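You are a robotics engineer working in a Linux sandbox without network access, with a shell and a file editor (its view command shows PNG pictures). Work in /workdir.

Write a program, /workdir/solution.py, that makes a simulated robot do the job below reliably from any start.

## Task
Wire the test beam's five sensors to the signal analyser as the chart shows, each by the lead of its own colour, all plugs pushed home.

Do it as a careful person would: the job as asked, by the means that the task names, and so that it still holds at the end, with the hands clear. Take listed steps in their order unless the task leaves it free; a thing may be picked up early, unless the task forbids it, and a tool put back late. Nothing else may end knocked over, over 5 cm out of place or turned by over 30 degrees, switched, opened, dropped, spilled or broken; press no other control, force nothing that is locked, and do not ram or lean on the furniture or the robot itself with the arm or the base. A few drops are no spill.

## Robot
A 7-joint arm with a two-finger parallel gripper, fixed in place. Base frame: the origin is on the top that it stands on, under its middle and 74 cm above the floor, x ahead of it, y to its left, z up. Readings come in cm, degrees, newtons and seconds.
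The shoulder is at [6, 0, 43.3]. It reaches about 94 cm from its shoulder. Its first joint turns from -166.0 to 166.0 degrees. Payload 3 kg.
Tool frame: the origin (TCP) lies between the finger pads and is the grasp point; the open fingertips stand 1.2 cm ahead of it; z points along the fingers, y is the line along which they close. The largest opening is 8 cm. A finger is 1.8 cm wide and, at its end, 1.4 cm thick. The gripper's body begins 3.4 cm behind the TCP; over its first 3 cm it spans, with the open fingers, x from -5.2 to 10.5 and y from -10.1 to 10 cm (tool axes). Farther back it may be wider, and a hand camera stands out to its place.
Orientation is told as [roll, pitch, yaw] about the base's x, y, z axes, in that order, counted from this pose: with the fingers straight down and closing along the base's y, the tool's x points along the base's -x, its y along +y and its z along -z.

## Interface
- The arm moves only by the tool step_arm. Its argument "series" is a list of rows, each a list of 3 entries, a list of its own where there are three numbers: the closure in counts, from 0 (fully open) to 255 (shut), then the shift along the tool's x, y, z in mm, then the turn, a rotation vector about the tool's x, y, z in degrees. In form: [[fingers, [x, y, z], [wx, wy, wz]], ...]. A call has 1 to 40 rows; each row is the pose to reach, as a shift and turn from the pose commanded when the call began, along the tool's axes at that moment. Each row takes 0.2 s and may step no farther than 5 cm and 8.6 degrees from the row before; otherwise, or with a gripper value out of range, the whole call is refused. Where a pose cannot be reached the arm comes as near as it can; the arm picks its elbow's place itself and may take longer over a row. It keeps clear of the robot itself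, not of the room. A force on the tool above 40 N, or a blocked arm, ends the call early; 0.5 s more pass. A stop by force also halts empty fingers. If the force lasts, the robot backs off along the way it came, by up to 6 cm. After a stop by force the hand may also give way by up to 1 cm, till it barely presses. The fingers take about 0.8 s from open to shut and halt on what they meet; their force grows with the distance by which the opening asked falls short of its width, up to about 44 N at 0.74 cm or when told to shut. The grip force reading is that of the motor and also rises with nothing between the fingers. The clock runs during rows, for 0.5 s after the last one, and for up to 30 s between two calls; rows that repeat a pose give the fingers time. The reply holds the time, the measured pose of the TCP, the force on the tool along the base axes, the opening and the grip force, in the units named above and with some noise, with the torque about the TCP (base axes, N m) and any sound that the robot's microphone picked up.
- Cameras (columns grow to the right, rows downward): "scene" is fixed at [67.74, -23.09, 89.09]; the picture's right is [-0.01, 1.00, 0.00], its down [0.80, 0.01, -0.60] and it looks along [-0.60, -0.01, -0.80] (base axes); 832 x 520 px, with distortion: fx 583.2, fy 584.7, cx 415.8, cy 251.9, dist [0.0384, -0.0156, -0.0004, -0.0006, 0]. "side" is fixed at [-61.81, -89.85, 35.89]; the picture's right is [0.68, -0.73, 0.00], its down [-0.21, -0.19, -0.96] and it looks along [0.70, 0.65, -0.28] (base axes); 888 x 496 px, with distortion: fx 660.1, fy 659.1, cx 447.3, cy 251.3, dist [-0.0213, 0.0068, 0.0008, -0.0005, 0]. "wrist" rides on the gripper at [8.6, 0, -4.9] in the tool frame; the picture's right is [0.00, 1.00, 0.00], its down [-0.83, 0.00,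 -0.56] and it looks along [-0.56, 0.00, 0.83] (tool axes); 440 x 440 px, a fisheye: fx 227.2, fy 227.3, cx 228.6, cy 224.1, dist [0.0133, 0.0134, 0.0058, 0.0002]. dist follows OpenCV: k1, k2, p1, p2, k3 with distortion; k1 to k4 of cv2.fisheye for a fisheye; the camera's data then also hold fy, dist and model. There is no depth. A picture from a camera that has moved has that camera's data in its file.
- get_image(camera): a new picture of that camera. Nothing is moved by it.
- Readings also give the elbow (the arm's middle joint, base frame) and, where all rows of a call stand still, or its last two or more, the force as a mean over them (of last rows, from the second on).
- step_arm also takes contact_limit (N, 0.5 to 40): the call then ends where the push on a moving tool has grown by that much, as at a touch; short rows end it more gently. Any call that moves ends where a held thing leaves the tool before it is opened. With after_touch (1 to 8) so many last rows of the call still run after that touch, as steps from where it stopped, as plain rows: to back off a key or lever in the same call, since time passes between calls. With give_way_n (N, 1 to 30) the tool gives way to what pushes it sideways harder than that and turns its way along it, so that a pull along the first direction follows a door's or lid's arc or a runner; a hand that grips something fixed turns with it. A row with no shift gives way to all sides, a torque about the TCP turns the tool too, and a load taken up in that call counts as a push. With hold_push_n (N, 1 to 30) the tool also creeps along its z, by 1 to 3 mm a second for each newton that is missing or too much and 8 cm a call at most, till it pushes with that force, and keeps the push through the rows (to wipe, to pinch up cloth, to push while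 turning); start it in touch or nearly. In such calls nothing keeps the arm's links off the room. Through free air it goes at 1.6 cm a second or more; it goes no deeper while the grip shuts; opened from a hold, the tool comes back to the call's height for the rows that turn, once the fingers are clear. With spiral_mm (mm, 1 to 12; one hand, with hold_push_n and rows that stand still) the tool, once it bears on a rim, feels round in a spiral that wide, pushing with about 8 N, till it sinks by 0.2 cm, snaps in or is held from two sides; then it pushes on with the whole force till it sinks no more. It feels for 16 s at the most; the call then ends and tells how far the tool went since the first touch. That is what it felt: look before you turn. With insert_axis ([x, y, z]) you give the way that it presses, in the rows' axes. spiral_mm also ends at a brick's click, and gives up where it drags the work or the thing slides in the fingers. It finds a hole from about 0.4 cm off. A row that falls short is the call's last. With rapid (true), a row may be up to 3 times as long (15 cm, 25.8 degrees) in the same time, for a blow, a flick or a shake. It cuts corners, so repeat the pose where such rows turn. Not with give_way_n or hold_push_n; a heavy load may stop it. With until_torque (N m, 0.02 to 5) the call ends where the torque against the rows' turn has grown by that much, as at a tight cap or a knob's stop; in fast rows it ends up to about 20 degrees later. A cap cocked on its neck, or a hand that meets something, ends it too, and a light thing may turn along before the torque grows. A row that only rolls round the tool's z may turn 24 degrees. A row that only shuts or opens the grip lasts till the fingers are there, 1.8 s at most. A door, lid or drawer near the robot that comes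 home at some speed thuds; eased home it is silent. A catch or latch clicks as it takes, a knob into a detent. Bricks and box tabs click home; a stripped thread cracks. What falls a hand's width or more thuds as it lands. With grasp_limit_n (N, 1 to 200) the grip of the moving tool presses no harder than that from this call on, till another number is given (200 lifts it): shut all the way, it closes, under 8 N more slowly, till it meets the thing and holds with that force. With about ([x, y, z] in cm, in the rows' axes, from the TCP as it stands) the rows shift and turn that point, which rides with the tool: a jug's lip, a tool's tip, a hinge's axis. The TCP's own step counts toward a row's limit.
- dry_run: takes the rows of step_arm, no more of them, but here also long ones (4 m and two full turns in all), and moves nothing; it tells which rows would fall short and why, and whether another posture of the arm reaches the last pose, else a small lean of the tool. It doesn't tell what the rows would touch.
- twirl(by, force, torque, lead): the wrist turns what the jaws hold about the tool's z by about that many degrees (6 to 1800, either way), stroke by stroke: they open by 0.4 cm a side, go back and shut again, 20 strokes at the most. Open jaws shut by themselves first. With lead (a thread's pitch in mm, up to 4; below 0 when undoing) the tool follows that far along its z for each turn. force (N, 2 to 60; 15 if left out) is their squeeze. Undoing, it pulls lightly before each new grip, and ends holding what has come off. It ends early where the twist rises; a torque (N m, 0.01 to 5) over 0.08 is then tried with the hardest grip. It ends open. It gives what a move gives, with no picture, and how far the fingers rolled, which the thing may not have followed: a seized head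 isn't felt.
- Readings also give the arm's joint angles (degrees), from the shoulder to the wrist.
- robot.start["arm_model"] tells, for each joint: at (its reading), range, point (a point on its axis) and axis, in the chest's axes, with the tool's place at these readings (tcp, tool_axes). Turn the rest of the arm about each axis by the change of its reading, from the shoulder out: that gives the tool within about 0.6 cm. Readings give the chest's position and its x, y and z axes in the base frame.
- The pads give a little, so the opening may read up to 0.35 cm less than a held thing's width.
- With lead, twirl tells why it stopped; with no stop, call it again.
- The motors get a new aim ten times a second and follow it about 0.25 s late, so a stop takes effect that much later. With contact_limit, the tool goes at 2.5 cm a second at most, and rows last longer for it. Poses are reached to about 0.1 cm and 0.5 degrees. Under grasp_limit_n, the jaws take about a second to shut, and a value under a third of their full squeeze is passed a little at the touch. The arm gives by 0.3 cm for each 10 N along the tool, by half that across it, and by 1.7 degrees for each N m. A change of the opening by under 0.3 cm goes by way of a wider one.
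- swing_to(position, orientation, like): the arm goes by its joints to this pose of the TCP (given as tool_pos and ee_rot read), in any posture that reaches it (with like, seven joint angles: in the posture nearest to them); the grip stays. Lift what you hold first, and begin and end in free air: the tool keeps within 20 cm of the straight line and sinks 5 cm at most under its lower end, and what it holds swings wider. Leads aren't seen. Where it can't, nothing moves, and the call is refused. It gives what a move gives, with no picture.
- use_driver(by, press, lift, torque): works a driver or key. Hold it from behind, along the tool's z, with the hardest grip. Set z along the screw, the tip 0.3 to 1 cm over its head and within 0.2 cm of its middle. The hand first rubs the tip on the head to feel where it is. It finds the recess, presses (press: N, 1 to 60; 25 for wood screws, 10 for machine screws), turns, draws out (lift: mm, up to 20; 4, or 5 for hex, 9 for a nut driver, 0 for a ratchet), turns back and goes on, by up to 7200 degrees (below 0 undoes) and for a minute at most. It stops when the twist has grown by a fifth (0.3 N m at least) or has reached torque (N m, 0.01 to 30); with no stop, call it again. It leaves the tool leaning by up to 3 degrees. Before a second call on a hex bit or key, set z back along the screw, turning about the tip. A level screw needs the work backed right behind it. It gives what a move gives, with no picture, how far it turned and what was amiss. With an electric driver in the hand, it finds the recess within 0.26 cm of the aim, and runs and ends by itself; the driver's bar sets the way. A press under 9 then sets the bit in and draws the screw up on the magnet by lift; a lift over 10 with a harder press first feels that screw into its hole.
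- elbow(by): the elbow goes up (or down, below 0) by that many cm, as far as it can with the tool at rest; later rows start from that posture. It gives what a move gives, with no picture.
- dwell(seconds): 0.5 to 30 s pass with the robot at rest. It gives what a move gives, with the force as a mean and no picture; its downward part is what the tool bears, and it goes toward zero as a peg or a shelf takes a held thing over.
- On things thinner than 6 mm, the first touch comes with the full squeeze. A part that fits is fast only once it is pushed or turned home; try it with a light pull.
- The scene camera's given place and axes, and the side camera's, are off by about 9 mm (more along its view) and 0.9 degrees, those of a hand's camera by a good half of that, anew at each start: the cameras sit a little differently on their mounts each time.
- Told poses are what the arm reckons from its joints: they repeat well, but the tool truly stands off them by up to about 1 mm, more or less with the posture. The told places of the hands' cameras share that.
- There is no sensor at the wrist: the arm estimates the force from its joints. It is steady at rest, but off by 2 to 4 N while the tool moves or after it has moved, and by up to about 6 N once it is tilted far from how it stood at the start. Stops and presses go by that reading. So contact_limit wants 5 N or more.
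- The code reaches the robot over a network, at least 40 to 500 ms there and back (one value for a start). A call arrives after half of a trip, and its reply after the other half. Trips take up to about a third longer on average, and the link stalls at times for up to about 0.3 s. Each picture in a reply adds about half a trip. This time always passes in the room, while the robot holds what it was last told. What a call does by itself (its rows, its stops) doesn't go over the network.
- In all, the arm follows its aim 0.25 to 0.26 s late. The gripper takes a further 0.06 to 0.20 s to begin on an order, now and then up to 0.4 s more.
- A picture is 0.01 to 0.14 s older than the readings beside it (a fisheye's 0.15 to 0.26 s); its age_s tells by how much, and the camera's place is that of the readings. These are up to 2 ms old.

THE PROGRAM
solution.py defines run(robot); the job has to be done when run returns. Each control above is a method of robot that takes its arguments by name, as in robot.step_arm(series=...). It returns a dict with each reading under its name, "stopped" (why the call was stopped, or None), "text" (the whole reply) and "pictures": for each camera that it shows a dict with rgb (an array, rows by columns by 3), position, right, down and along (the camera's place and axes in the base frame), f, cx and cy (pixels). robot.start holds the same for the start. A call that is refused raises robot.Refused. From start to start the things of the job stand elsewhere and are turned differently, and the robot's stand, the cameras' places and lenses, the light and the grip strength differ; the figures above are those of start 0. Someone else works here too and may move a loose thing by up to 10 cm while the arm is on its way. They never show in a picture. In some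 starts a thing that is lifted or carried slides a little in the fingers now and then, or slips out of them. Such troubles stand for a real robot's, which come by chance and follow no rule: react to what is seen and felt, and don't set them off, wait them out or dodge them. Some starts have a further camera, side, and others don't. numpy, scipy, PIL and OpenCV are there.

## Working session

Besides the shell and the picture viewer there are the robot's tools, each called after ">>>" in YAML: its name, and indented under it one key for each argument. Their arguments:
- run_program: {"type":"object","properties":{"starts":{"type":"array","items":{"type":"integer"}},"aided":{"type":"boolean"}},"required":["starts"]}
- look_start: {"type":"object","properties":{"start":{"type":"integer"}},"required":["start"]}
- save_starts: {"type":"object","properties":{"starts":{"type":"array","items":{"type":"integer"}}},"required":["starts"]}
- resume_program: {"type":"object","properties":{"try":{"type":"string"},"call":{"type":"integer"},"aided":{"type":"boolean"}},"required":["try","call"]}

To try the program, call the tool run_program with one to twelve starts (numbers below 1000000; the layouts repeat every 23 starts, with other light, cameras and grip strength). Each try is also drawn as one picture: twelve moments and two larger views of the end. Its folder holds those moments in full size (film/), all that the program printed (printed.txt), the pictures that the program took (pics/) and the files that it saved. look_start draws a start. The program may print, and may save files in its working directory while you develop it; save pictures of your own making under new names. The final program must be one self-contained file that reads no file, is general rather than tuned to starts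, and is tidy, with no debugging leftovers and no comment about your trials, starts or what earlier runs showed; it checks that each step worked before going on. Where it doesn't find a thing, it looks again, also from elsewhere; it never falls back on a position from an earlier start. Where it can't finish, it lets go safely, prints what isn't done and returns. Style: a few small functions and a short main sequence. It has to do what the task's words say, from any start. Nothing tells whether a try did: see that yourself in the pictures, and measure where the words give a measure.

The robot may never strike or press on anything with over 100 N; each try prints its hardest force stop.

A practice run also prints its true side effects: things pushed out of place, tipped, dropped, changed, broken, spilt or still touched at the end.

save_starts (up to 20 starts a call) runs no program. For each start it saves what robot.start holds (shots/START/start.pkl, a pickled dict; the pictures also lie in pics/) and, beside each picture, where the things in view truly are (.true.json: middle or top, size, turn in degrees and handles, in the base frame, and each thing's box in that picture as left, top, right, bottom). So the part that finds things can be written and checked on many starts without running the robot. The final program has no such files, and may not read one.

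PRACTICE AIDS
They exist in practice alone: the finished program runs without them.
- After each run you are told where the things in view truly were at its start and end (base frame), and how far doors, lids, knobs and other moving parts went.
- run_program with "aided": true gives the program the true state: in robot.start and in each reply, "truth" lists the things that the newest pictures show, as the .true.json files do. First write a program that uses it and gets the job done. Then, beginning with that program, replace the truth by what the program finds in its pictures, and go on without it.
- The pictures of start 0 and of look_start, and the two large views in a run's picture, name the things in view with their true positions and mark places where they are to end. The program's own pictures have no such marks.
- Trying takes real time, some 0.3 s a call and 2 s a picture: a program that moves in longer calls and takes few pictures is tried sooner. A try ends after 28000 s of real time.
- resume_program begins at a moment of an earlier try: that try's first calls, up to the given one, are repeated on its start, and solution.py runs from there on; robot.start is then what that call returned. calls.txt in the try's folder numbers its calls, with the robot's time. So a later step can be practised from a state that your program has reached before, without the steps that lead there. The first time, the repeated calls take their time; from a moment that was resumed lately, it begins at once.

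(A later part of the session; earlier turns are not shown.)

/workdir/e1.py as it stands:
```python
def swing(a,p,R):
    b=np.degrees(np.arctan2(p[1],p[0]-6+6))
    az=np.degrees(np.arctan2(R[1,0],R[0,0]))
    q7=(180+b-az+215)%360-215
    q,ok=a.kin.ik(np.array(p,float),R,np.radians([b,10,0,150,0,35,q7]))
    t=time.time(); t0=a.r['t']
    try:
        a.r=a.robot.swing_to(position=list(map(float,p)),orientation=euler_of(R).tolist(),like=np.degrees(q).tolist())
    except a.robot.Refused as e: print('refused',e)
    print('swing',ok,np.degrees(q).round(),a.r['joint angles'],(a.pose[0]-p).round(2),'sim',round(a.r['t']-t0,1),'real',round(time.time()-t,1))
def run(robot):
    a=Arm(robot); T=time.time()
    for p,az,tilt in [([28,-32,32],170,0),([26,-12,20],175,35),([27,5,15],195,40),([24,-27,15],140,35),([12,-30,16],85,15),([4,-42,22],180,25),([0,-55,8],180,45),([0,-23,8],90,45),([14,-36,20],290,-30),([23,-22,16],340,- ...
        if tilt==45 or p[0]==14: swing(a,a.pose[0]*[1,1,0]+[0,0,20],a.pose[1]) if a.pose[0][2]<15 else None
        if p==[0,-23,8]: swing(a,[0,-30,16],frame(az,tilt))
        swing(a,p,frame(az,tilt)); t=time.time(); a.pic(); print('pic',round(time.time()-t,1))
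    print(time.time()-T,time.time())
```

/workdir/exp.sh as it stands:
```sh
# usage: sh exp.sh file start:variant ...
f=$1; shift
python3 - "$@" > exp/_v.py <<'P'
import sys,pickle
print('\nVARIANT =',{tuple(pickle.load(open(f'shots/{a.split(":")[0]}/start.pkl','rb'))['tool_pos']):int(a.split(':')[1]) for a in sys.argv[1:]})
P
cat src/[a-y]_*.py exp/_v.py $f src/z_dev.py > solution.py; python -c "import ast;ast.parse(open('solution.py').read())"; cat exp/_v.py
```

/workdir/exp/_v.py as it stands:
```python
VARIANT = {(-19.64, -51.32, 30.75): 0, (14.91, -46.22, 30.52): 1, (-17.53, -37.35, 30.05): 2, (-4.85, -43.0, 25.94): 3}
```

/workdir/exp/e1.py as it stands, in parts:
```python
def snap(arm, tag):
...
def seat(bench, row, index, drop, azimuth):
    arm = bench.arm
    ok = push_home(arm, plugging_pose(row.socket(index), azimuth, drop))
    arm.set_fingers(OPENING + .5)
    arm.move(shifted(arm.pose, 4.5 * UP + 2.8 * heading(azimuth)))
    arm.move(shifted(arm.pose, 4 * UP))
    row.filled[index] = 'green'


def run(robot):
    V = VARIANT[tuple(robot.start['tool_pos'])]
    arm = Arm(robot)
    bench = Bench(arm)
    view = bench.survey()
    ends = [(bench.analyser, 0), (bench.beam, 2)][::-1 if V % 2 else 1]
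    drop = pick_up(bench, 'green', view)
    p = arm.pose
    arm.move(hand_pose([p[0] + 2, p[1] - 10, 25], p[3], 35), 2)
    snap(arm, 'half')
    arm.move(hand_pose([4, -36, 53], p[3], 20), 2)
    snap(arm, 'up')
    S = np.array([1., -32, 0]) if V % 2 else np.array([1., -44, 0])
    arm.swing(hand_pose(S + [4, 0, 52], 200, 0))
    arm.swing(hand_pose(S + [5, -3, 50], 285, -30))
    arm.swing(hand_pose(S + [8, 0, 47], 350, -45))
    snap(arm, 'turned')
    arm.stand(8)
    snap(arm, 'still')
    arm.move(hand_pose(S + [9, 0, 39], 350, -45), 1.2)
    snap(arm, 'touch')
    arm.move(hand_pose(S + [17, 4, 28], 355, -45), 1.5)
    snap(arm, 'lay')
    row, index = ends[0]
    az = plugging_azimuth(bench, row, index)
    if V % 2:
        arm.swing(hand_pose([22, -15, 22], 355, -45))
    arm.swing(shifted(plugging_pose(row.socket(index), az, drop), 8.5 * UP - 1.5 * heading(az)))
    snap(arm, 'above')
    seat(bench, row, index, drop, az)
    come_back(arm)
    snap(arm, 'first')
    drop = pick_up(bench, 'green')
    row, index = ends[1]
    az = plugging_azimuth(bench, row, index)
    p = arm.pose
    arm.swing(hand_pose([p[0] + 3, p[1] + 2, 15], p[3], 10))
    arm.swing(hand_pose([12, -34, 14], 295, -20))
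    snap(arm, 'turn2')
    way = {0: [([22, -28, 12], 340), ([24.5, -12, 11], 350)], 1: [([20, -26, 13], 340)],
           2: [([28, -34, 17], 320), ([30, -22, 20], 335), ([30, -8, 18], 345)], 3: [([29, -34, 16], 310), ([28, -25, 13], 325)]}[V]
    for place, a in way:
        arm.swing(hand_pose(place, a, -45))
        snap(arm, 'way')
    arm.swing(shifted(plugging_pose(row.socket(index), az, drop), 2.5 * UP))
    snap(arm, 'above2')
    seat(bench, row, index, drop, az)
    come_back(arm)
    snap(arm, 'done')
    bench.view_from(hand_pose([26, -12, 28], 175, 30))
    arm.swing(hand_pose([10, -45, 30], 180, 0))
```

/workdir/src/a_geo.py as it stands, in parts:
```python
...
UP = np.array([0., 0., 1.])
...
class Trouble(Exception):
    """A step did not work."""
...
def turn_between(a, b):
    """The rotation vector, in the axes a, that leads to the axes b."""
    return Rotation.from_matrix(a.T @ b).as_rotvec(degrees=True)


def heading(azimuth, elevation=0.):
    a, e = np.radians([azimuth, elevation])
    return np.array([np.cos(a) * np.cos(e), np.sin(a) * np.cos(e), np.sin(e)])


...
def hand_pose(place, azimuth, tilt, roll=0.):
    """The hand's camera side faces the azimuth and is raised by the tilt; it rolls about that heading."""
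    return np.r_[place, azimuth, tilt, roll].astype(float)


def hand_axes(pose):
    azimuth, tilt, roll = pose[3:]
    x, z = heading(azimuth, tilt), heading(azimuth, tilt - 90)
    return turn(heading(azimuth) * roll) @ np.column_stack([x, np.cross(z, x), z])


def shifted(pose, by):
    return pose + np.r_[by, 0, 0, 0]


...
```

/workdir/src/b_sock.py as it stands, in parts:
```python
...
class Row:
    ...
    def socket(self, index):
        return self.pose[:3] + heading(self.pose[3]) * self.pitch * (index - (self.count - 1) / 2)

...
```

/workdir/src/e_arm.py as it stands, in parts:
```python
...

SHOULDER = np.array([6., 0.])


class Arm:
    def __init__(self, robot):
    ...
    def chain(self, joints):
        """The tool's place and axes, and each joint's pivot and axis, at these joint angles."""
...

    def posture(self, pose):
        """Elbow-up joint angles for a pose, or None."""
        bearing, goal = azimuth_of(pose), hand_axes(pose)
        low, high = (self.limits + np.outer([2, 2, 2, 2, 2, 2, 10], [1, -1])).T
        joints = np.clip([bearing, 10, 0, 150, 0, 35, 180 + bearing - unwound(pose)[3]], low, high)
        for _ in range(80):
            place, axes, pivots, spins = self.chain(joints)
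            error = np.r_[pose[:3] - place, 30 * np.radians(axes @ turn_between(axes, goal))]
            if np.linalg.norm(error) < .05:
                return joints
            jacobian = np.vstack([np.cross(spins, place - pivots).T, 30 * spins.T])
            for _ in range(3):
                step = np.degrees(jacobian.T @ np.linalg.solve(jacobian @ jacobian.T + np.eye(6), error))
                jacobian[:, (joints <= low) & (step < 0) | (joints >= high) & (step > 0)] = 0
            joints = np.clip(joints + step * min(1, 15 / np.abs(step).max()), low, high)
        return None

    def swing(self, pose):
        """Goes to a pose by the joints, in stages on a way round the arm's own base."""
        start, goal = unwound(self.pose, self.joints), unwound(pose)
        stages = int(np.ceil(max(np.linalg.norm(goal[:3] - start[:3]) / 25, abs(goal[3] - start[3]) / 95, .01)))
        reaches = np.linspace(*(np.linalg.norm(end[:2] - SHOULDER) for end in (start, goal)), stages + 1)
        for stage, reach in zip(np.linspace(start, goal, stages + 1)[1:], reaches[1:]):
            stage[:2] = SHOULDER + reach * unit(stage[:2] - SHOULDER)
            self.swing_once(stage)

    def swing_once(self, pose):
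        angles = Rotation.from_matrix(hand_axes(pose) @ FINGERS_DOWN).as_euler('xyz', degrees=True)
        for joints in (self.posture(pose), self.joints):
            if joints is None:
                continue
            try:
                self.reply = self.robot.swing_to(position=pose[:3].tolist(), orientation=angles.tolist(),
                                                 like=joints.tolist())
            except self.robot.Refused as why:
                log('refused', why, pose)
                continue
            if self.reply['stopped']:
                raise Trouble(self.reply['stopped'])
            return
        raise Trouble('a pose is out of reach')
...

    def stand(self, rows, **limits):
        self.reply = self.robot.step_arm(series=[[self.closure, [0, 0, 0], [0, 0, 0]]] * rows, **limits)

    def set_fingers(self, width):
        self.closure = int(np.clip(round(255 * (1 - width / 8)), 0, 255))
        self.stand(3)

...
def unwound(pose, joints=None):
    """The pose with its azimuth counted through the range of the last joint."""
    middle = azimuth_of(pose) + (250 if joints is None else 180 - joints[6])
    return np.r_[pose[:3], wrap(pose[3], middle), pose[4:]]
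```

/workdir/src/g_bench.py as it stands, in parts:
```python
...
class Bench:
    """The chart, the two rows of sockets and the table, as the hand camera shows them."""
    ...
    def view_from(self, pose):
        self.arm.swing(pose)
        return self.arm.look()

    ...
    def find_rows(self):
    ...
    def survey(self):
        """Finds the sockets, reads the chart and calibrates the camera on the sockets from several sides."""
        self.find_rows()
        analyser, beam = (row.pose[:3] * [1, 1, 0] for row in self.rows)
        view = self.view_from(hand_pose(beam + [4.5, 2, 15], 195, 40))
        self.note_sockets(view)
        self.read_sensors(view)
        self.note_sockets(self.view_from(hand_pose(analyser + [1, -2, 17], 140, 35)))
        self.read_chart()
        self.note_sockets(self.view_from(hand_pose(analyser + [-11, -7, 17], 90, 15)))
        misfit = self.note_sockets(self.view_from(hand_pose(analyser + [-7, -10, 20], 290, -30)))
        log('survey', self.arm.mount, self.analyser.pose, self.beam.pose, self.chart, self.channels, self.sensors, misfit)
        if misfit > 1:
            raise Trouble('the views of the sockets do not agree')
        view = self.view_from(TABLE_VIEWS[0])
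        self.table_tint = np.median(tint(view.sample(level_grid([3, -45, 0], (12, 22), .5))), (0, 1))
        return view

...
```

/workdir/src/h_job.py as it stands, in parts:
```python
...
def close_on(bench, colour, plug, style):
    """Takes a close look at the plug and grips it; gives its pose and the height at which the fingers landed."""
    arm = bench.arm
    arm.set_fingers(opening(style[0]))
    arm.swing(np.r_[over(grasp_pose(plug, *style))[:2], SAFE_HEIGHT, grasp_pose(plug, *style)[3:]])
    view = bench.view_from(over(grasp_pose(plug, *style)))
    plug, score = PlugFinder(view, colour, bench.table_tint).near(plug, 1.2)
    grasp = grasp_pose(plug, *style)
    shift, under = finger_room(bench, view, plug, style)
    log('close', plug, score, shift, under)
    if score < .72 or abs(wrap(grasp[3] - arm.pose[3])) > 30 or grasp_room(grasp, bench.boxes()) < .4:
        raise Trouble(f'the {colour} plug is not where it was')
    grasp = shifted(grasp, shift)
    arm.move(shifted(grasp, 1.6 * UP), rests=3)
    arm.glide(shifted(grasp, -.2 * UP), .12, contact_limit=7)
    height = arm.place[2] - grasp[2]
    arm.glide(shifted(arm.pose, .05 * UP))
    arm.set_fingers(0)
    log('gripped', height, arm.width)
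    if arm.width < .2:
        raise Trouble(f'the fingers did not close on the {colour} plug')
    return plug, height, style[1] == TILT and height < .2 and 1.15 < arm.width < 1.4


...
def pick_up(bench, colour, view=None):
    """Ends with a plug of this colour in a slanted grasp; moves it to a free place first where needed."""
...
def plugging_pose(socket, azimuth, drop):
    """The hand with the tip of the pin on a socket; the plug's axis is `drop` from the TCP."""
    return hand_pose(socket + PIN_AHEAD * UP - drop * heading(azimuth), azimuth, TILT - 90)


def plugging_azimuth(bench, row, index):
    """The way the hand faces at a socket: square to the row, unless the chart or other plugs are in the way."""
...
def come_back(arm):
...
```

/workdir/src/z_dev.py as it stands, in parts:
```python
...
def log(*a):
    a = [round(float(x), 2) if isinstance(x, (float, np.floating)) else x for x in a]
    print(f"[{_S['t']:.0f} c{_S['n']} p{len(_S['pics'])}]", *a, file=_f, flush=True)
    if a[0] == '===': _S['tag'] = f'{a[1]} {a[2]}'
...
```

View /workdir/v/a.png

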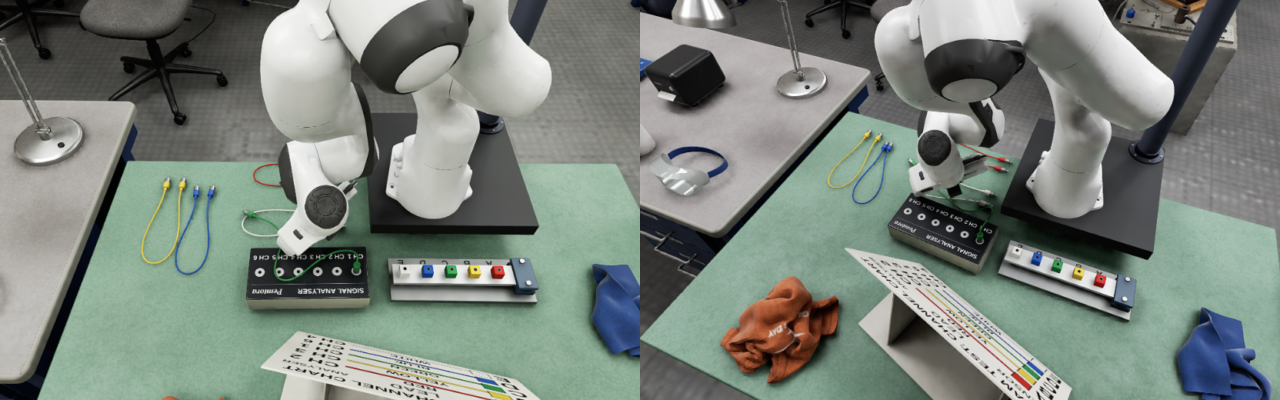

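```bash
cd /workdir; python3 - <<'E'
s=open('src/e_arm.py').read()
a=s.index('    def posture(self, pose):'); b=s.index('    def stand(')
s=s[:a]+'''    def posture(self, pose):
        """The joint angles in which a straight way to the pose would end, or None."""
        joints, (low, high) = self.joints, (self.limits + [2, -2]).T
        for stage in self.way([pose], 8, 25):
            for _ in range(30):
                place, axes, pivots, spins = self.chain(joints)
                error = np.r_[stage[:3] - place, 30 * np.radians(axes @ turn_between(axes, hand_axes(stage)))]
                if np.linalg.norm(error) < .3:
                    break
                jacobian = np.vstack([np.cross(spins, place - pivots).T, 30 * spins.T])
                for _ in range(3):
                    step = np.degrees(jacobian.T @ np.linalg.solve(jacobian @ jacobian.T + 4 * np.eye(6), error))
                    jacobian[:, (joints <= low) & (step < 0) | (joints >= high) & (step > 0)] = 0
                joints = np.clip(joints + step * min(1, 15 / np.abs(step).max()), low, high)
        return joints if np.linalg.norm(error) < .3 else None

    def way(self, poses, step, angle):
        """Poses a step and an angle apart at most, on straight ways through the given ones."""
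        stages = [unwound(self.pose, self.joints)]
        for pose in map(unwound, poses):
            change = pose - stages[-1]
            count = int(np.ceil(max(np.linalg.norm(change[:3]) / step, np.linalg.norm(change[3:]) / angle, .1)))
            stages.extend(np.linspace(stages[-1], pose, count + 1)[1:])
        return stages[1:]

    def glide(self, *poses, step=3.5, rests=2, **limits):
        """Goes straight through the poses, `step` a row; tells whether it was stopped on the way."""
        stages = self.way(poses, step, 7.5)
        stages += stages[-1:] * rests
        for first in range(0, len(stages), 40):
            rows = [[self.closure, (10 * (stage[:3] - self.place) @ self.axes).tolist(),
                     turn_between(self.axes, hand_axes(stage)).tolist()] for stage in stages[first:first + 40]]
            self.reply = self.robot.step_arm(series=rows, **limits)
            if self.reply['stopped']:
                return True
        return False

    def move(self, *poses, **pace):
        if self.glide(*poses, **pace):
            raise Trouble(self.reply['stopped'])
        if np.linalg.norm(self.place - poses[-1][:3]) > 1:
            raise Trouble('a pose is out of reach')

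'''+s[b:]
s=s.replace("SHOULDER = np.array([6., 0.])\n\n\n","")
open('src/e_arm.py','w').write(s)
s=open('src/g_bench.py').read()
s=s.replace("self.arm.swing(pose)","self.arm.move(pose)")
s=s.replace("        self.find_rows()\n","        self.arm.move(hand_pose([14, -41, 28], 180, 20))\n        self.find_rows()\n")
open('src/g_bench.py','w').write(s)
s=open('src/h_job.py').read()
s=s.replace("arm.swing(","arm.move(").replace(", .12, contact",", step=.12, contact")
open('src/h_job.py','w').write(s)
s=open('exp/e1.py').read()
a=s.index('def run(robot)')
s=s[:a]+'''def run(robot):
    V = VARIANT[tuple(robot.start['tool_pos'])]
    arm = Arm(robot)
    bench = Bench(arm)
    view = bench.survey()
    if V == 3:
        drop = pick_up(bench, 'white', view)
        arm.move(hand_pose([11, -24, 17], 90, 45), hand_pose([12.5, -11.5, 15], 90, 45))
        arm.glide(hand_pose([12.5, -11.5, 11.6], 90, 45), step=.2, contact_limit=7)
        arm.set_fingers(3)
        arm.move(hand_pose([12.5, -14, 16], 90, 45), hand_pose([12.5, -35, 25], 90, 45))
        snap(arm, 'plate')
        return
    drop = pick_up(bench, 'green', view)
    p = arm.pose
    S = np.array([-3., -48, 0])
    arm.move(hand_pose([p[0] + 2, p[1] - 10, 25], p[3], 35), hand_pose([3, -38, 50], p[3] + 20, 20))
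    arm.move(hand_pose(S + [1, 2, 52], 200, 0), hand_pose(S + [0, -2, 51], 285, -30), hand_pose(S + [0, 0, 47], 340, -45))
    snap(arm, 'turned')
    arm.move(hand_pose(S + [4, 0, 44], 342, -45), hand_pose(S + [14, 1, 41], 345, -45), hand_pose(S + [22, 4, 37], 350, -45), step=1.5)
    snap(arm, 'touch')
    row, index = bench.analyser, 0
    az = plugging_azimuth(bench, row, index)
    arm.move(hand_pose([23, -36, 28], 350, -45), step=2)
    snap(arm, 'lay')
    arm.move(shifted(plugging_pose(row.socket(index), az, drop), 8.5 * UP - 1.5 * heading(az)), step=2)
    snap(arm, 'above')
    seat(bench, row, index, drop, az)
    come_back(arm)
    snap(arm, 'first')
    drop = pick_up(bench, 'green')
    row, index = bench.beam, 2
    az = plugging_azimuth(bench, row, index)
    p = arm.pose
    arm.move(hand_pose([p[0] + 3, p[1] + 2, 12], p[3], 10), hand_pose([12, -37, 12], 295, -20))
    snap(arm, 'turn2')
    way = {0: [([22, -28, 12], 340), ([25.5, -12, 11], 350)], 1: [([22, -28, 12], 340), ([27, -12, 11], 350), ([26, 14, 11], 360)],
           2: [([28, -34, 17], 320), ([30, -22, 20], 335), ([30, -8, 18], 345)]}[V]
    for place, a in way:
        arm.move(hand_pose(place, a, -45))
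        snap(arm, 'way')
    arm.move(shifted(plugging_pose(row.socket(index), az, drop), 2 * UP))
    snap(arm, 'above2')
    seat(bench, row, index, drop, az)
    come_back(arm)
    snap(arm, 'done')
    bench.view_from(hand_pose([26, -12, 28], 175, 30))
    arm.move(hand_pose([10, -45, 30], 180, 0))
'''
open('exp/e1.py','w').write(s)
E
sh exp.sh exp/e1.py 0:0 2:1 12:2 19:3
```

```text
VARIANT = {(-19.64, -51.32, 30.75): 0, (14.91, -46.22, 30.52): 1, (-17.53, -37.35, 30.05): 2, (-4.85, -43.0, 25.94): 3}
```

>>> run_program:
  starts: [0,2,12,19]
  aided: true

```text
start 0: the program ran to its end; ended at 80 s after 39 calls; force stops 0; side effects: hk green lead b is still touched; hk green lead a does not stay where it was left; picture: runs/011_start0/film.png
truly, at the start (base frame, cm): red lead middle [-7.1, -31.8, 0.3]; red plug middle [-8.8, -18.9, 0.7], turned 180.0 degrees; red plug middle [-4.8, -18.9, 0.7], turned 0.0 degrees; yellow lead middle [9.3, -60.9, 0.3]; yellow plug middle [-3.6, -62.9, 0.7], turned -90.0 degrees; yellow plug middle [-3.6, -58.9, 0.7], turned 90.0 degrees; green lead middle [0.0, -31.9, 0.3]; green plug middle [-2.0, -18.9, 0.7], turned 180.0 degrees; green plug middle [1.9, -18.9, 0.7], turned 0.0 degrees; blue lead middle [11.5, -51.8, 0.3]; blue plug middle [-1.1, -55.0, 0.7], turned -85.0 degrees; blue plug middle [-1.5, -51.0, 0.7], turned 96.0 degrees; white lead middle [7.1, -33.2, 0.3]; white plug middle [5.0, -20.2, 0.7], turned 180.0 degrees; white plug middle [8.9, -20.3, 0.7], turned 0.0 degrees
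truly, at the end (base frame, cm): red lead middle [-7.1, -31.8, 0.3]; red plug middle [-8.8, -18.9, 0.7], turned 180.0 degrees; red plug middle [-4.8, -18.9, 0.7], turned 0.0 degrees; yellow lead middle [9.3, -60.9, 0.3]; yellow plug middle [-3.6, -62.9, 0.7], turned -90.0 degrees; yellow plug middle [-3.6, -58.9, 0.7], turned 90.0 degrees; green lead middle [-6.0, -48.5, 29.7]; green plug middle [-6.0, -49.5, 5.6], turned -27.0 degrees; green plug middle [-3.4, -47.5, 45.9], turned 177.0 degrees; blue lead middle [11.5, -51.8, 0.3]; blue plug middle [-1.1, -55.0, 0.7], turned -85.0 degrees; blue plug middle [-1.5, -51.0, 0.7], turned 96.0 degrees; white lead middle [7.1, -33.2, 0.3]; white plug middle [4.9, -20.3, 0.7], turned 178.0 degrees; white plug middle [8.9, -20.3, 0.7], turned 0.0 degrees

start 2: the program ran to its end; ended at 91 s after 45 calls; force stops 0; side effects: hk green lead a is still touched; picture: runs/011_start2/film.png
truly, at the start (base frame, cm): red lead middle [-7.2, -32.1, 0.3]; red plug middle [-8.9, -19.2, 0.7], turned 180.0 degrees; red plug middle [-4.9, -19.2, 0.7], turned 0.0 degrees; yellow lead middle [15.2, -61.5, 0.3]; yellow plug middle [2.2, -63.1, 0.7], turned -92.0 degrees; yellow plug middle [2.4, -59.1, 0.7], turned 88.0 degrees; green lead middle [0.0, -31.9, 0.3]; green plug middle [-2.0, -18.9, 0.7], turned 180.0 degrees; green plug middle [1.9, -18.9, 0.7], turned 0.0 degrees; blue lead middle [11.9, -52.9, 0.3]; blue plug middle [-0.9, -55.0, 0.7], turned -89.0 degrees; blue plug middle [-1.0, -51.1, 0.7], turned 91.0 degrees; white lead middle [7.1, -31.8, 0.3]; white plug middle [4.8, -18.9, 0.7], turned 180.0 degrees; white plug middle [8.8, -18.9, 0.7], turned 0.0 degrees; signal analyser middle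 [22.7, -25.5, 2.6], turned -89.0 degrees
truly, at the end (base frame, cm): red lead middle [-7.2, -32.1, 0.3]; red plug middle [-8.9, -19.2, 0.7], turned 180.0 degrees; red plug middle [-4.9, -19.2, 0.7], turned 4.0 degrees; yellow lead middle [15.2, -61.5, 0.3]; yellow plug middle [2.2, -63.1, 0.7], turned -92.0 degrees; yellow plug middle [2.4, -59.1, 0.7], turned 88.0 degrees; green lead middle [-6.3, -47.2, 29.8]; green plug middle [-3.9, -47.7, 46.1], turned 156.0 degrees; green plug middle [-7.1, -48.8, 5.8], turned -14.0 degrees; blue lead middle [11.9, -52.9, 0.3]; blue plug middle [-0.9, -55.0, 0.7], turned -89.0 degrees; blue plug middle [-1.0, -51.1, 0.7], turned 91.0 degrees; white lead middle [7.1, -32.0, 0.3]; white plug middle [4.9, -19.2, 0.7], turned 179.0 degrees; white plug middle [8.8, -18.9, 0.7], turned 3.0 degrees

start 12: the program ran to its end; ended at 91 s after 45 calls; force stops 0; side effects: hk green lead a is still touched; picture: runs/011_start12/film.png
truly, at the start (base frame, cm): red lead middle [-7.1, -31.8, 0.3]; red plug middle [-8.8, -18.9, 0.7], turned 180.0 degrees; red plug middle [-4.8, -18.9, 0.7], turned 0.0 degrees; yellow lead middle [9.3, -60.9, 0.3]; yellow plug middle [-3.6, -62.9, 0.7], turned -90.0 degrees; yellow plug middle [-3.6, -58.9, 0.7], turned 90.0 degrees; green lead middle [0.0, -31.9, 0.3]; green plug middle [-2.0, -18.9, 0.7], turned 180.0 degrees; green plug middle [1.9, -18.9, 0.7], turned 0.0 degrees; blue lead middle [11.5, -51.8, 0.3]; blue plug middle [-1.0, -55.1, 0.7], turned -84.0 degrees; blue plug middle [-1.5, -51.2, 0.7], turned 96.0 degrees; white lead middle [7.1, -31.8, 0.3]; white plug middle [4.8, -18.9, 0.7], turned 180.0 degrees; white plug middle [8.8, -18.9,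 0.7], turned 0.0 degrees
truly, at the end (base frame, cm): red lead middle [-7.1, -31.8, 0.3]; red plug middle [-8.8, -18.9, 0.7], turned 180.0 degrees; red plug middle [-4.9, -18.9, 0.7], turned 3.0 degrees; yellow lead middle [9.3, -60.9, 0.3]; yellow plug middle [-3.6, -62.9, 0.7], turned -90.0 degrees; yellow plug middle [-3.6, -58.9, 0.7], turned 90.0 degrees; green lead middle [-4.8, -44.9, 29.7]; green plug middle [-3.3, -47.5, 45.9], turned 152.0 degrees; green plug middle [-4.4, -43.5, 5.6], turned -17.0 degrees; blue lead middle [11.5, -52.1, 0.3]; blue plug middle [-1.0, -55.1, 0.7], turned -84.0 degrees; blue plug middle [-1.5, -51.4, 0.7], turned 86.0 degrees; white lead middle [7.1, -31.8, 0.3]; white plug middle [4.8, -19.0, 0.7], turned -180.0 degrees; white plug middle [8.8, -18.9, 0.7], turned 0.0 degrees

start 19: the program ran to its end; ended at 73 s after 38 calls; force stops 0; side effects: none; picture: runs/011_start19/film.png
truly, at the start (base frame, cm): red lead middle [-7.1, -31.8, 0.3]; red plug middle [-8.8, -18.9, 0.7], turned 180.0 degrees; red plug middle [-4.8, -18.9, 0.7], turned 0.0 degrees; yellow lead middle [9.3, -61.0, 0.3]; yellow plug middle [-3.6, -62.9, 0.7], turned -90.0 degrees; yellow plug middle [-3.6, -58.9, 0.7], turned 90.0 degrees; green lead middle [0.1, -31.9, 0.3]; green plug middle [-2.0, -18.9, 0.7], turned 180.0 degrees; green plug middle [2.0, -18.9, 0.7], turned 0.0 degrees; blue lead middle [10.0, -53.5, 0.3]; blue plug middle [-2.9, -55.4, 0.7], turned -91.0 degrees; blue plug middle [-2.8, -51.4, 0.7], turned 89.0 degrees; white lead middle [7.2, -33.8, 0.3]; white plug middle [5.0, -20.9, 0.7], turned -180.0 degrees; white plug middle [8.9, -20.8, 0.7], turned 1.0 degrees; signal analyser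 middle [22.3, -25.2, 2.6], turned -93.0 degrees
truly, at the end (base frame, cm): red lead middle [-7.1, -31.8, 0.3]; red plug middle [-8.8, -18.9, 0.7], turned 4.0 degrees; red plug middle [-4.4, -18.9, 0.7], turned 5.0 degrees; yellow lead middle [9.3, -61.0, 0.3]; yellow plug middle [-3.6, -62.9, 0.7], turned -90.0 degrees; yellow plug middle [-3.6, -58.9, 0.7], turned 90.0 degrees; green lead middle [-0.1, -31.9, 0.3]; green plug middle [-2.3, -18.9, 0.7], turned 6.0 degrees; green plug middle [2.0, -18.9, 0.7], turned 3.0 degrees; blue lead middle [10.0, -53.5, 0.3]; blue plug middle [-2.9, -55.4, 0.7], turned -91.0 degrees; blue plug middle [-2.8, -51.4, 0.7], turned 89.0 degrees; white lead middle [4.8, -25.0, 0.6]; white plug middle [14.9, -11.7, 0.7], turned 139.0 degrees; white plug middle [10.2, -20.6, 0.7], turned 174.0 degrees; signal analyser middle [22.3, -25.2, 2.6], turned -93.0 degrees
```

```bash
cd /workdir; grep -v -E "plugs|chart|survey|^  " runs/011_start0/log.txt | cut -c1-250;  cat runs/011_start0/moves.txt | grep -v dwell | cut -c1-250; tail -n 7 runs/011_start19/moves.txt | cut -c1-200
```

```text
[40 c22 p7] options [(1.0908618164062478, (0, 45, 0), array([ -2.1 , -18.37,  93.  ])), (0.4794822907447787, (0, 45, 0), array([  1.82, -18.32,  92.25]))]
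[49 c27 p8] close [  1.9  -18.82  90.  ] 0.92 [-0.3 -0.  -0. ] 0.06
[58 c31 p8] gripped -0.01 1.26
[78 c37 p10] turned [ -2.99 -47.89  47.16 -19.2  -45.     0.  ] [([-6.6, -48.8, 30.2], None, None, 50.0), ([-6.8, -50.2, 6.1], -26.0, 8, None), ([-3.9, -47.6, 46.4], 177.0, 1, None)]
[80 c39 p10] CRASH Traceback (most recent call last):
Refused: row 1 steps farther than a row can; nothing moved

[80 c39 p10] real 110.27
1 step_arm  3.2 [14.0, -40.99, 28.0] [-0.2, 19.9, -0.1] [-0.6, 0.8, 2.4] 8.0 [-88, -4, 14, 148, -26, 45, -53]  
2 step_arm  6.2 [25.97, -11.97, 20.07] [0.2, 35.0, -4.7] [-0.9, -0.2, -1.9] 8.0 [-65, -5, 42, 164, -10, 54, -11]  
5 step_arm  10.3 [27.3, 5.17, 14.93] [-0.2, 40.1, 14.8] [-1.3, 2.0, 0.6] 8.0 [-46, 19, 53, 159, -22, 53, 17]  
8 step_arm  14.8 [24.48, -28.57, 17.01] [0.3, 35.2, -39.7] [0.4, 0.5, 0.2] 8.0 [-81, 18, 26, 142, -18, 58, 0]  
11 step_arm  19.2 [28.09, -25.94, 30.03] [-0.4, -14.9, 15.2] [-0.5, 1.6, -2.0] 8.0 [-58, -26, 6, 168, 29, 35, -91]  
14 step_arm  25.2 [12.41, -33.43, 16.9] [0.0, 15.1, -90.2] [0.7, 0.2, 1.5] 8.0 [-102, 8, 21, 156, -1, 31, 10]  
17 step_arm  33.3 [16.53, -36.51, 20.02] [-0.2, -30.0, 110.3] [-1.2, 0.8, -1.6] 8.0 [-116, 18, 42, 138, -15, 60, -172]  
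20 step_arm  39.1 [14.03, -40.99, 22.0] [-0.1, 20.0, -0.1] [0.9, 1.1, 0.7] 8.0 [-108, 6, 33, 147, -38, 39, -43]  
23 step_arm  42.7 [14.03, -40.98, 21.99] [0.0, 20.0, -0.1] [0.8, 1.5, 0.7] 2.14 [-108, 6, 33, 147, -38, 39, -43]  
24 step_arm  46.4 [1.96, -22.75, 18.06] [0.0, 44.9, -87.6] [0.3, 1.4, -1.9] 2.14 [-118, 9, 21, 156, -10, 62, 0]  
25 step_arm  48.2 [1.96, -22.64, 6.97] [0.0, 44.9, -87.6] [0.8, 1.8, -1.5] 2.14 [-115, 32, 14, 149, -22, 47, 10]  
28 step_arm  51.2 [1.69, -19.67, 3.16] [0.0, 45.3, -90.0] [0.7, 1.9, -2.7] 2.14 [-114, 39, 10, 150, -25, 40, 12]  
29 step_arm {'contact_limit': 7} 55.2 [1.59, -19.75, 1.51] [0.0, 44.8, -89.9] [0.3, 1.6, 0.3] 2.14 [-114, 42, 9, 148, -27, 38, 14] stopped in row 17: the force on the tool changed by as much as was asked; the commanded pose now lies on the row's line
30 step_arm  56.4 [1.59, -19.75, 1.51] [0.0, 44.8, -89.9] [0.4, 1.6, -0.2] 2.14 [-114, 42, 9, 148, -27, 38, 14]  
31 step_arm  58.0 [1.59, -19.73, 1.62] [0.0, 44.8, -90.0] [-1.1, 2.5, 1.4] 1.26 [-114, 42, 9, 148, -27, 38, 14]  
32 step_arm  59.5 [1.88, -23.11, 6.98] [0.0, 44.8, -90.0] [0.5, 1.3, -2.3] 1.26 [-116, 32, 14, 148, -20, 47, 10]  
33 step_arm  63.3 [3.01, -38.26, 49.96] [0.0, 20.3, -69.9] [0.2, 0.6, -1.1] 1.26 [-116, -21, 22, 126, -1, 91, -26]  
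34 step_arm  72.0 [-2.97, -49.29, 49.53] [-0.1, -35.4, 0.4] [-1.0, 1.3, -2.8] 1.26 [-101, -3, -11, 115, 32, 85, -120]  
35 step_arm  78.5 [-2.99, -47.89, 47.16] [0.0, -45.0, 160.8] [-1.1, 2.3, -0.6] 1.26 [-164, -12, 74, 120, -32, 81, 118]  
38 step_arm  79.8 [-2.51, -47.82, 46.75] [0.0, -45.0, 160.9] [-0.5, 1.8, 0.4] 1.26 [-164, -11, 75, 120, -32, 81, 119]  
30 step_arm  58.1 [5.0, -21.68, 1.51] [0.2, 45.2, -89.7] [1.0, 2.8, 1.6] 2.13 [-102, 42, 6, 146, -13, 38, 8]  
31 step_arm  59.5 [5.01, -21.67, 1.59] [-0.1, 44.9, -90.2] [0.3, 1.8, 2.1] 1.27 [-102, 42, 6, 146, -12, 38, 8]  
32 step_arm  61.0 [5.02, -25.13, 7.01] [0.3, 45.1, -89.9] [0.6, 2.4, -2.6] 1.27 [-102, 32, 8, 146, -9, 48, 5]  
33 step_arm  63.8 [12.41, -11.47, 14.97] [0.3, 45.0, -89.9] [1.7, 2.3, -0.7] 1.27 [-94, 6, 20, 173, 14, 46, 3]  
34 step_arm {'contact_limit': 7} 67.9 [12.5, -11.52, 11.94] [-0.2, 44.8, -90.2] [0.7, 1.3, -1.3] 1.27 [-97, 16, 20, 171, 8, 38, 7]  
35 step_arm  69.4 [12.5, -11.52, 11.94] [-0.2, 44.8, -90.2] [0.8, 1.4, -1.2] 2.97 [-97, 16, 20, 171, 8, 38, 7]  
36 step_arm  72.3 [12.64, -35.01, 24.91] [-0.5, 45.2, -89.9] [0.3, 1.6, -1.4] 2.97 [-100, 14, 18, 132, 2, 80, 8]  
```

```bash
cd /workdir; python3 - <<'E'
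s=open('src/e_arm.py').read()
s=s.replace('''            if self.reply['stopped']:
                return True
        return False
''','''            if self.reply['stopped'] or np.linalg.norm(self.place - stages[:first + 40][-1][:3]) > 2 * step + .5:
                return False
        return np.linalg.norm(self.place - poses[-1][:3]) < .6
''').replace("tells whether it was stopped on the way","tells whether it got to the last")
s=s.replace('''        if self.glide(*poses, **pace):
            raise Trouble(self.reply['stopped'])
        if np.linalg.norm(self.place - poses[-1][:3]) > 1:
            raise Trouble('a pose is out of reach')
''','''        if not self.glide(*poses, **pace):
            log('short', poses[-1], self.pose, self.joints, self.reply['text'][-400:])
            raise Trouble(self.reply['stopped'] or 'a pose is out of reach')
''')
open('src/e_arm.py','w').write(s)
s=open('exp/e1.py').read()
a=s.index('    if V == 3:'); b=s.index("    drop = pick_up(bench, 'green', view)")
s=s[:a]+s[b:]
s=s.replace("hand_pose(S + [0, -2, 51], 285, -30), hand_pose(S + [0, 0, 47], 340, -45))","hand_pose(S + [0, -2, 48], 280, -40))")
s=s.replace("hand_pose(S + [4, 0, 44], 342, -45), hand_pose(S + [14, 1, 41], 345, -45), hand_pose(S + [22, 4, 37], 350, -45)","hand_pose(S + [4, -2, 44], 290, -45), hand_pose(S + [14, 0, 41], 305, -45), hand_pose(S + [22, 4, 37], 320, -45)")
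s=s.replace("hand_pose([23, -36, 28], 350, -45)","hand_pose([23, -36, 28], 335, -45)")
s=s.replace("([30, -8, 18], 345)]}","([30, -8, 18], 345)], 3: [([22, -28, 12], 340), ([28, -12, 10.5], 360), ([28, -3, 9.5], 385)]}")
s=s.replace("    az = plugging_azimuth(bench, row, index)\n    p = arm.pose","    az = plugging_azimuth(bench, row, index) + (30 if V == 3 else 0)\n    p = arm.pose")
open('exp/e1.py','w').write(s)
E
sh exp.sh exp/e1.py 0:0 2:1 12:2 19:3
```

```text
VARIANT = {(-19.64, -51.32, 30.75): 0, (14.91, -46.22, 30.52): 1, (-17.53, -37.35, 30.05): 2, (-4.85, -43.0, 25.94): 3}
```

>>> run_program:
  starts: [0,2,12,19]
  aided: true

```text
start 0: the program ran to its end; ended at 127 s after 74 calls; force stops 0; side effects: none; picture: runs/012_start0/film.png
truly, at the start (base frame, cm): red lead middle [-7.1, -31.8, 0.3]; red plug middle [-8.8, -18.9, 0.7], turned 180.0 degrees; red plug middle [-4.8, -18.9, 0.7], turned 0.0 degrees; yellow lead middle [9.3, -60.9, 0.3]; yellow plug middle [-3.6, -62.9, 0.7], turned -90.0 degrees; yellow plug middle [-3.6, -58.9, 0.7], turned 90.0 degrees; green lead middle [0.0, -31.9, 0.3]; green plug middle [-2.0, -18.9, 0.7], turned 180.0 degrees; green plug middle [1.9, -18.9, 0.7], turned 0.0 degrees; blue lead middle [11.5, -51.8, 0.3]; blue plug middle [-1.1, -55.0, 0.7], turned -85.0 degrees; blue plug middle [-1.5, -51.0, 0.7], turned 96.0 degrees; white lead middle [7.1, -33.2, 0.3]; white plug middle [5.0, -20.2, 0.7], turned 180.0 degrees; white plug middle [8.9, -20.3, 0.7], turned 0.0 degrees
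truly, at the end (base frame, cm): red lead middle [-7.1, -31.8, 0.3]; red plug middle [-8.8, -18.9, 0.7], turned 180.0 degrees; red plug middle [-4.8, -18.9, 0.7], turned 0.0 degrees; yellow lead middle [9.3, -60.9, 0.3]; yellow plug middle [-3.6, -62.9, 0.7], turned -90.0 degrees; yellow plug middle [-3.6, -58.9, 0.7], turned 90.0 degrees; green lead middle [10.6, -26.0, 3.8]; green plug middle [4.7, -45.1, 0.7], turned 152.0 degrees; green plug middle [22.9, -16.3, 6.5], turned -176.0 degrees; blue lead middle [11.5, -51.8, 0.3]; blue plug middle [-1.1, -55.0, 0.7], turned -85.0 degrees; blue plug middle [-1.5, -51.0, 0.7], turned 95.0 degrees; white lead middle [7.2, -33.2, 0.3]; white plug middle [5.2, -20.3, 0.7], turned 177.0 degrees; white plug middle [8.9, -20.3, 0.7], turned 3.0 degrees; signal analyser middle [23.2, -26.3, 2.6], turned -89.0 degrees

start 2: the program ran to its end; ended at 135 s after 74 calls; force stops 0; side effects: hk green lead b is still touched; picture: runs/012_start2/film.png
truly, at the start (base frame, cm): red lead middle [-7.2, -32.1, 0.3]; red plug middle [-8.9, -19.2, 0.7], turned 180.0 degrees; red plug middle [-4.9, -19.2, 0.7], turned 0.0 degrees; yellow lead middle [15.2, -61.5, 0.3]; yellow plug middle [2.2, -63.1, 0.7], turned -92.0 degrees; yellow plug middle [2.4, -59.1, 0.7], turned 88.0 degrees; green lead middle [0.0, -31.9, 0.3]; green plug middle [-2.0, -18.9, 0.7], turned 180.0 degrees; green plug middle [1.9, -18.9, 0.7], turned 0.0 degrees; blue lead middle [11.9, -52.9, 0.3]; blue plug middle [-0.9, -55.0, 0.7], turned -89.0 degrees; blue plug middle [-1.0, -51.1, 0.7], turned 91.0 degrees; white lead middle [7.1, -31.8, 0.3]; white plug middle [4.8, -18.9, 0.7], turned 180.0 degrees; white plug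 middle [8.8, -18.9, 0.7], turned 0.0 degrees; signal analyser middle [22.7, -25.5, 2.6], turned -89.0 degrees
truly, at the end (base frame, cm): red lead middle [-7.2, -32.1, 0.3]; red plug middle [-8.9, -19.2, 0.7], turned 180.0 degrees; red plug middle [-5.0, -19.2, 0.7], turned 1.0 degrees; yellow lead middle [15.2, -61.5, 0.3]; yellow plug middle [2.2, -63.1, 0.7], turned -92.0 degrees; yellow plug middle [2.4, -59.1, 0.7], turned 88.0 degrees; green lead middle [13.1, -29.3, 2.7]; green plug middle [22.4, -15.6, 6.5], turned 170.0 degrees; green plug middle [5.7, -50.6, 0.9], turned -41.0 degrees; blue lead middle [11.6, -53.2, 0.3]; blue plug middle [-0.9, -55.0, 0.7], turned 98.0 degrees; blue plug middle [-1.5, -52.5, 0.7], turned -137.0 degrees; white lead middle [7.1, -31.9, 0.3]; white plug middle [4.8, -19.1, 0.7], turned 2.0 degrees; white plug middle [8.8, -18.9, 0.7], turned 0.0 degrees; signal analyser middle [22.7, -25.5, 2.6], turned -89.0 degrees

start 12: the program ran to its end; ended at 175 s after 99 calls; force stops 0; side effects: none; picture: runs/012_start12/film.png
truly, at the start (base frame, cm): red lead middle [-7.1, -31.8, 0.3]; red plug middle [-8.8, -18.9, 0.7], turned 180.0 degrees; red plug middle [-4.8, -18.9, 0.7], turned 0.0 degrees; yellow lead middle [9.3, -60.9, 0.3]; yellow plug middle [-3.6, -62.9, 0.7], turned -90.0 degrees; yellow plug middle [-3.6, -58.9, 0.7], turned 90.0 degrees; green lead middle [0.0, -31.9, 0.3]; green plug middle [-2.0, -18.9, 0.7], turned 180.0 degrees; green plug middle [1.9, -18.9, 0.7], turned 0.0 degrees; blue lead middle [11.5, -51.8, 0.3]; blue plug middle [-1.0, -55.1, 0.7], turned -84.0 degrees; blue plug middle [-1.5, -51.2, 0.7], turned 96.0 degrees; white lead middle [7.1,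 -31.8, 0.3]; white plug middle [4.8, -18.9, 0.7], turned 180.0 degrees; white plug middle [8.8, -18.9, 0.7], turned 0.0 degrees
truly, at the end (base frame, cm): red lead middle [-7.1, -31.8, 0.3]; red plug middle [-8.8, -18.9, 0.7], turned 180.0 degrees; red plug middle [-5.0, -18.9, 0.7], turned -180.0 degrees; yellow lead middle [9.3, -60.9, 0.3]; yellow plug middle [-3.6, -62.9, 0.7], turned -90.0 degrees; yellow plug middle [-3.6, -58.9, 0.7], turned 90.0 degrees; green lead middle [21.0, -9.9, 7.5]; green plug middle [23.0, -15.3, 6.5], turned 165.0 degrees; green plug middle [22.5, 3.4, 6.9], turned 94.0 degrees; blue lead middle [11.5, -51.8, 0.3]; blue plug middle [-1.0, -55.1, 0.7], turned -84.0 degrees; blue plug middle [-1.5, -51.2, 0.7], turned 96.0 degrees; white lead middle [7.0, -32.1, 0.3]; white plug middle [4.9, -19.0, 0.7], turned 3.0 degrees; white plug middle [7.9, -19.6, 0.7], turned 4.0 degrees; signal analyser middle [22.3, -25.3, 2.6], turned -94.0 degrees

start 19: the program ran to its end; ended at 128 s after 69 calls; force stops 0; side effects: hk green lead a is still touched; picture: runs/012_start19/film.png
truly, at the start (base frame, cm): red lead middle [-7.1, -31.8, 0.3]; red plug middle [-8.8, -18.9, 0.7], turned 180.0 degrees; red plug middle [-4.8, -18.9, 0.7], turned 0.0 degrees; yellow lead middle [9.3, -61.0, 0.3]; yellow plug middle [-3.6, -62.9, 0.7], turned -90.0 degrees; yellow plug middle [-3.6, -58.9, 0.7], turned 90.0 degrees; green lead middle [0.1, -31.9, 0.3]; green plug middle [-2.0, -18.9, 0.7], turned 180.0 degrees; green plug middle [2.0, -18.9, 0.7], turned 0.0 degrees; blue lead middle [10.0, -53.5, 0.3]; blue plug middle [-2.9, -55.4, 0.7], turned -91.0 degrees; blue plug middle [-2.8, -51.4, 0.7],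 turned 89.0 degrees; white lead middle [7.2, -33.8, 0.3]; white plug middle [5.0, -20.9, 0.7], turned -180.0 degrees; white plug middle [8.9, -20.8, 0.7], turned 1.0 degrees; signal analyser middle [22.3, -25.2, 2.6], turned -93.0 degrees
truly, at the end (base frame, cm): red lead middle [-7.1, -31.8, 0.3]; red plug middle [-8.8, -18.9, 0.7], turned 180.0 degrees; red plug middle [-4.8, -18.9, 0.7], turned 0.0 degrees; yellow lead middle [9.3, -61.0, 0.3]; yellow plug middle [-3.6, -62.9, 0.7], turned -90.0 degrees; yellow plug middle [-3.6, -58.9, 0.7], turned 90.0 degrees; green lead middle [13.1, -22.9, 5.1]; green plug middle [8.9, -38.2, 6.2], turned 149.0 degrees; green plug middle [22.8, -15.2, 6.5], turned 176.0 degrees; blue lead middle [10.0, -53.7, 0.3]; blue plug middle [-2.9, -55.4, 0.7], turned -91.0 degrees; blue plug middle [-2.8, -51.6, 0.7], turned 80.0 degrees; white lead middle [7.1, -33.6, 0.3]; white plug middle [5.0, -20.9, 0.7], turned 176.0 degrees; white plug middle [7.3, -20.7, 0.7], turned 10.0 degrees; signal analyser middle [22.3, -25.2, 2.6], turned -93.0 degrees
```

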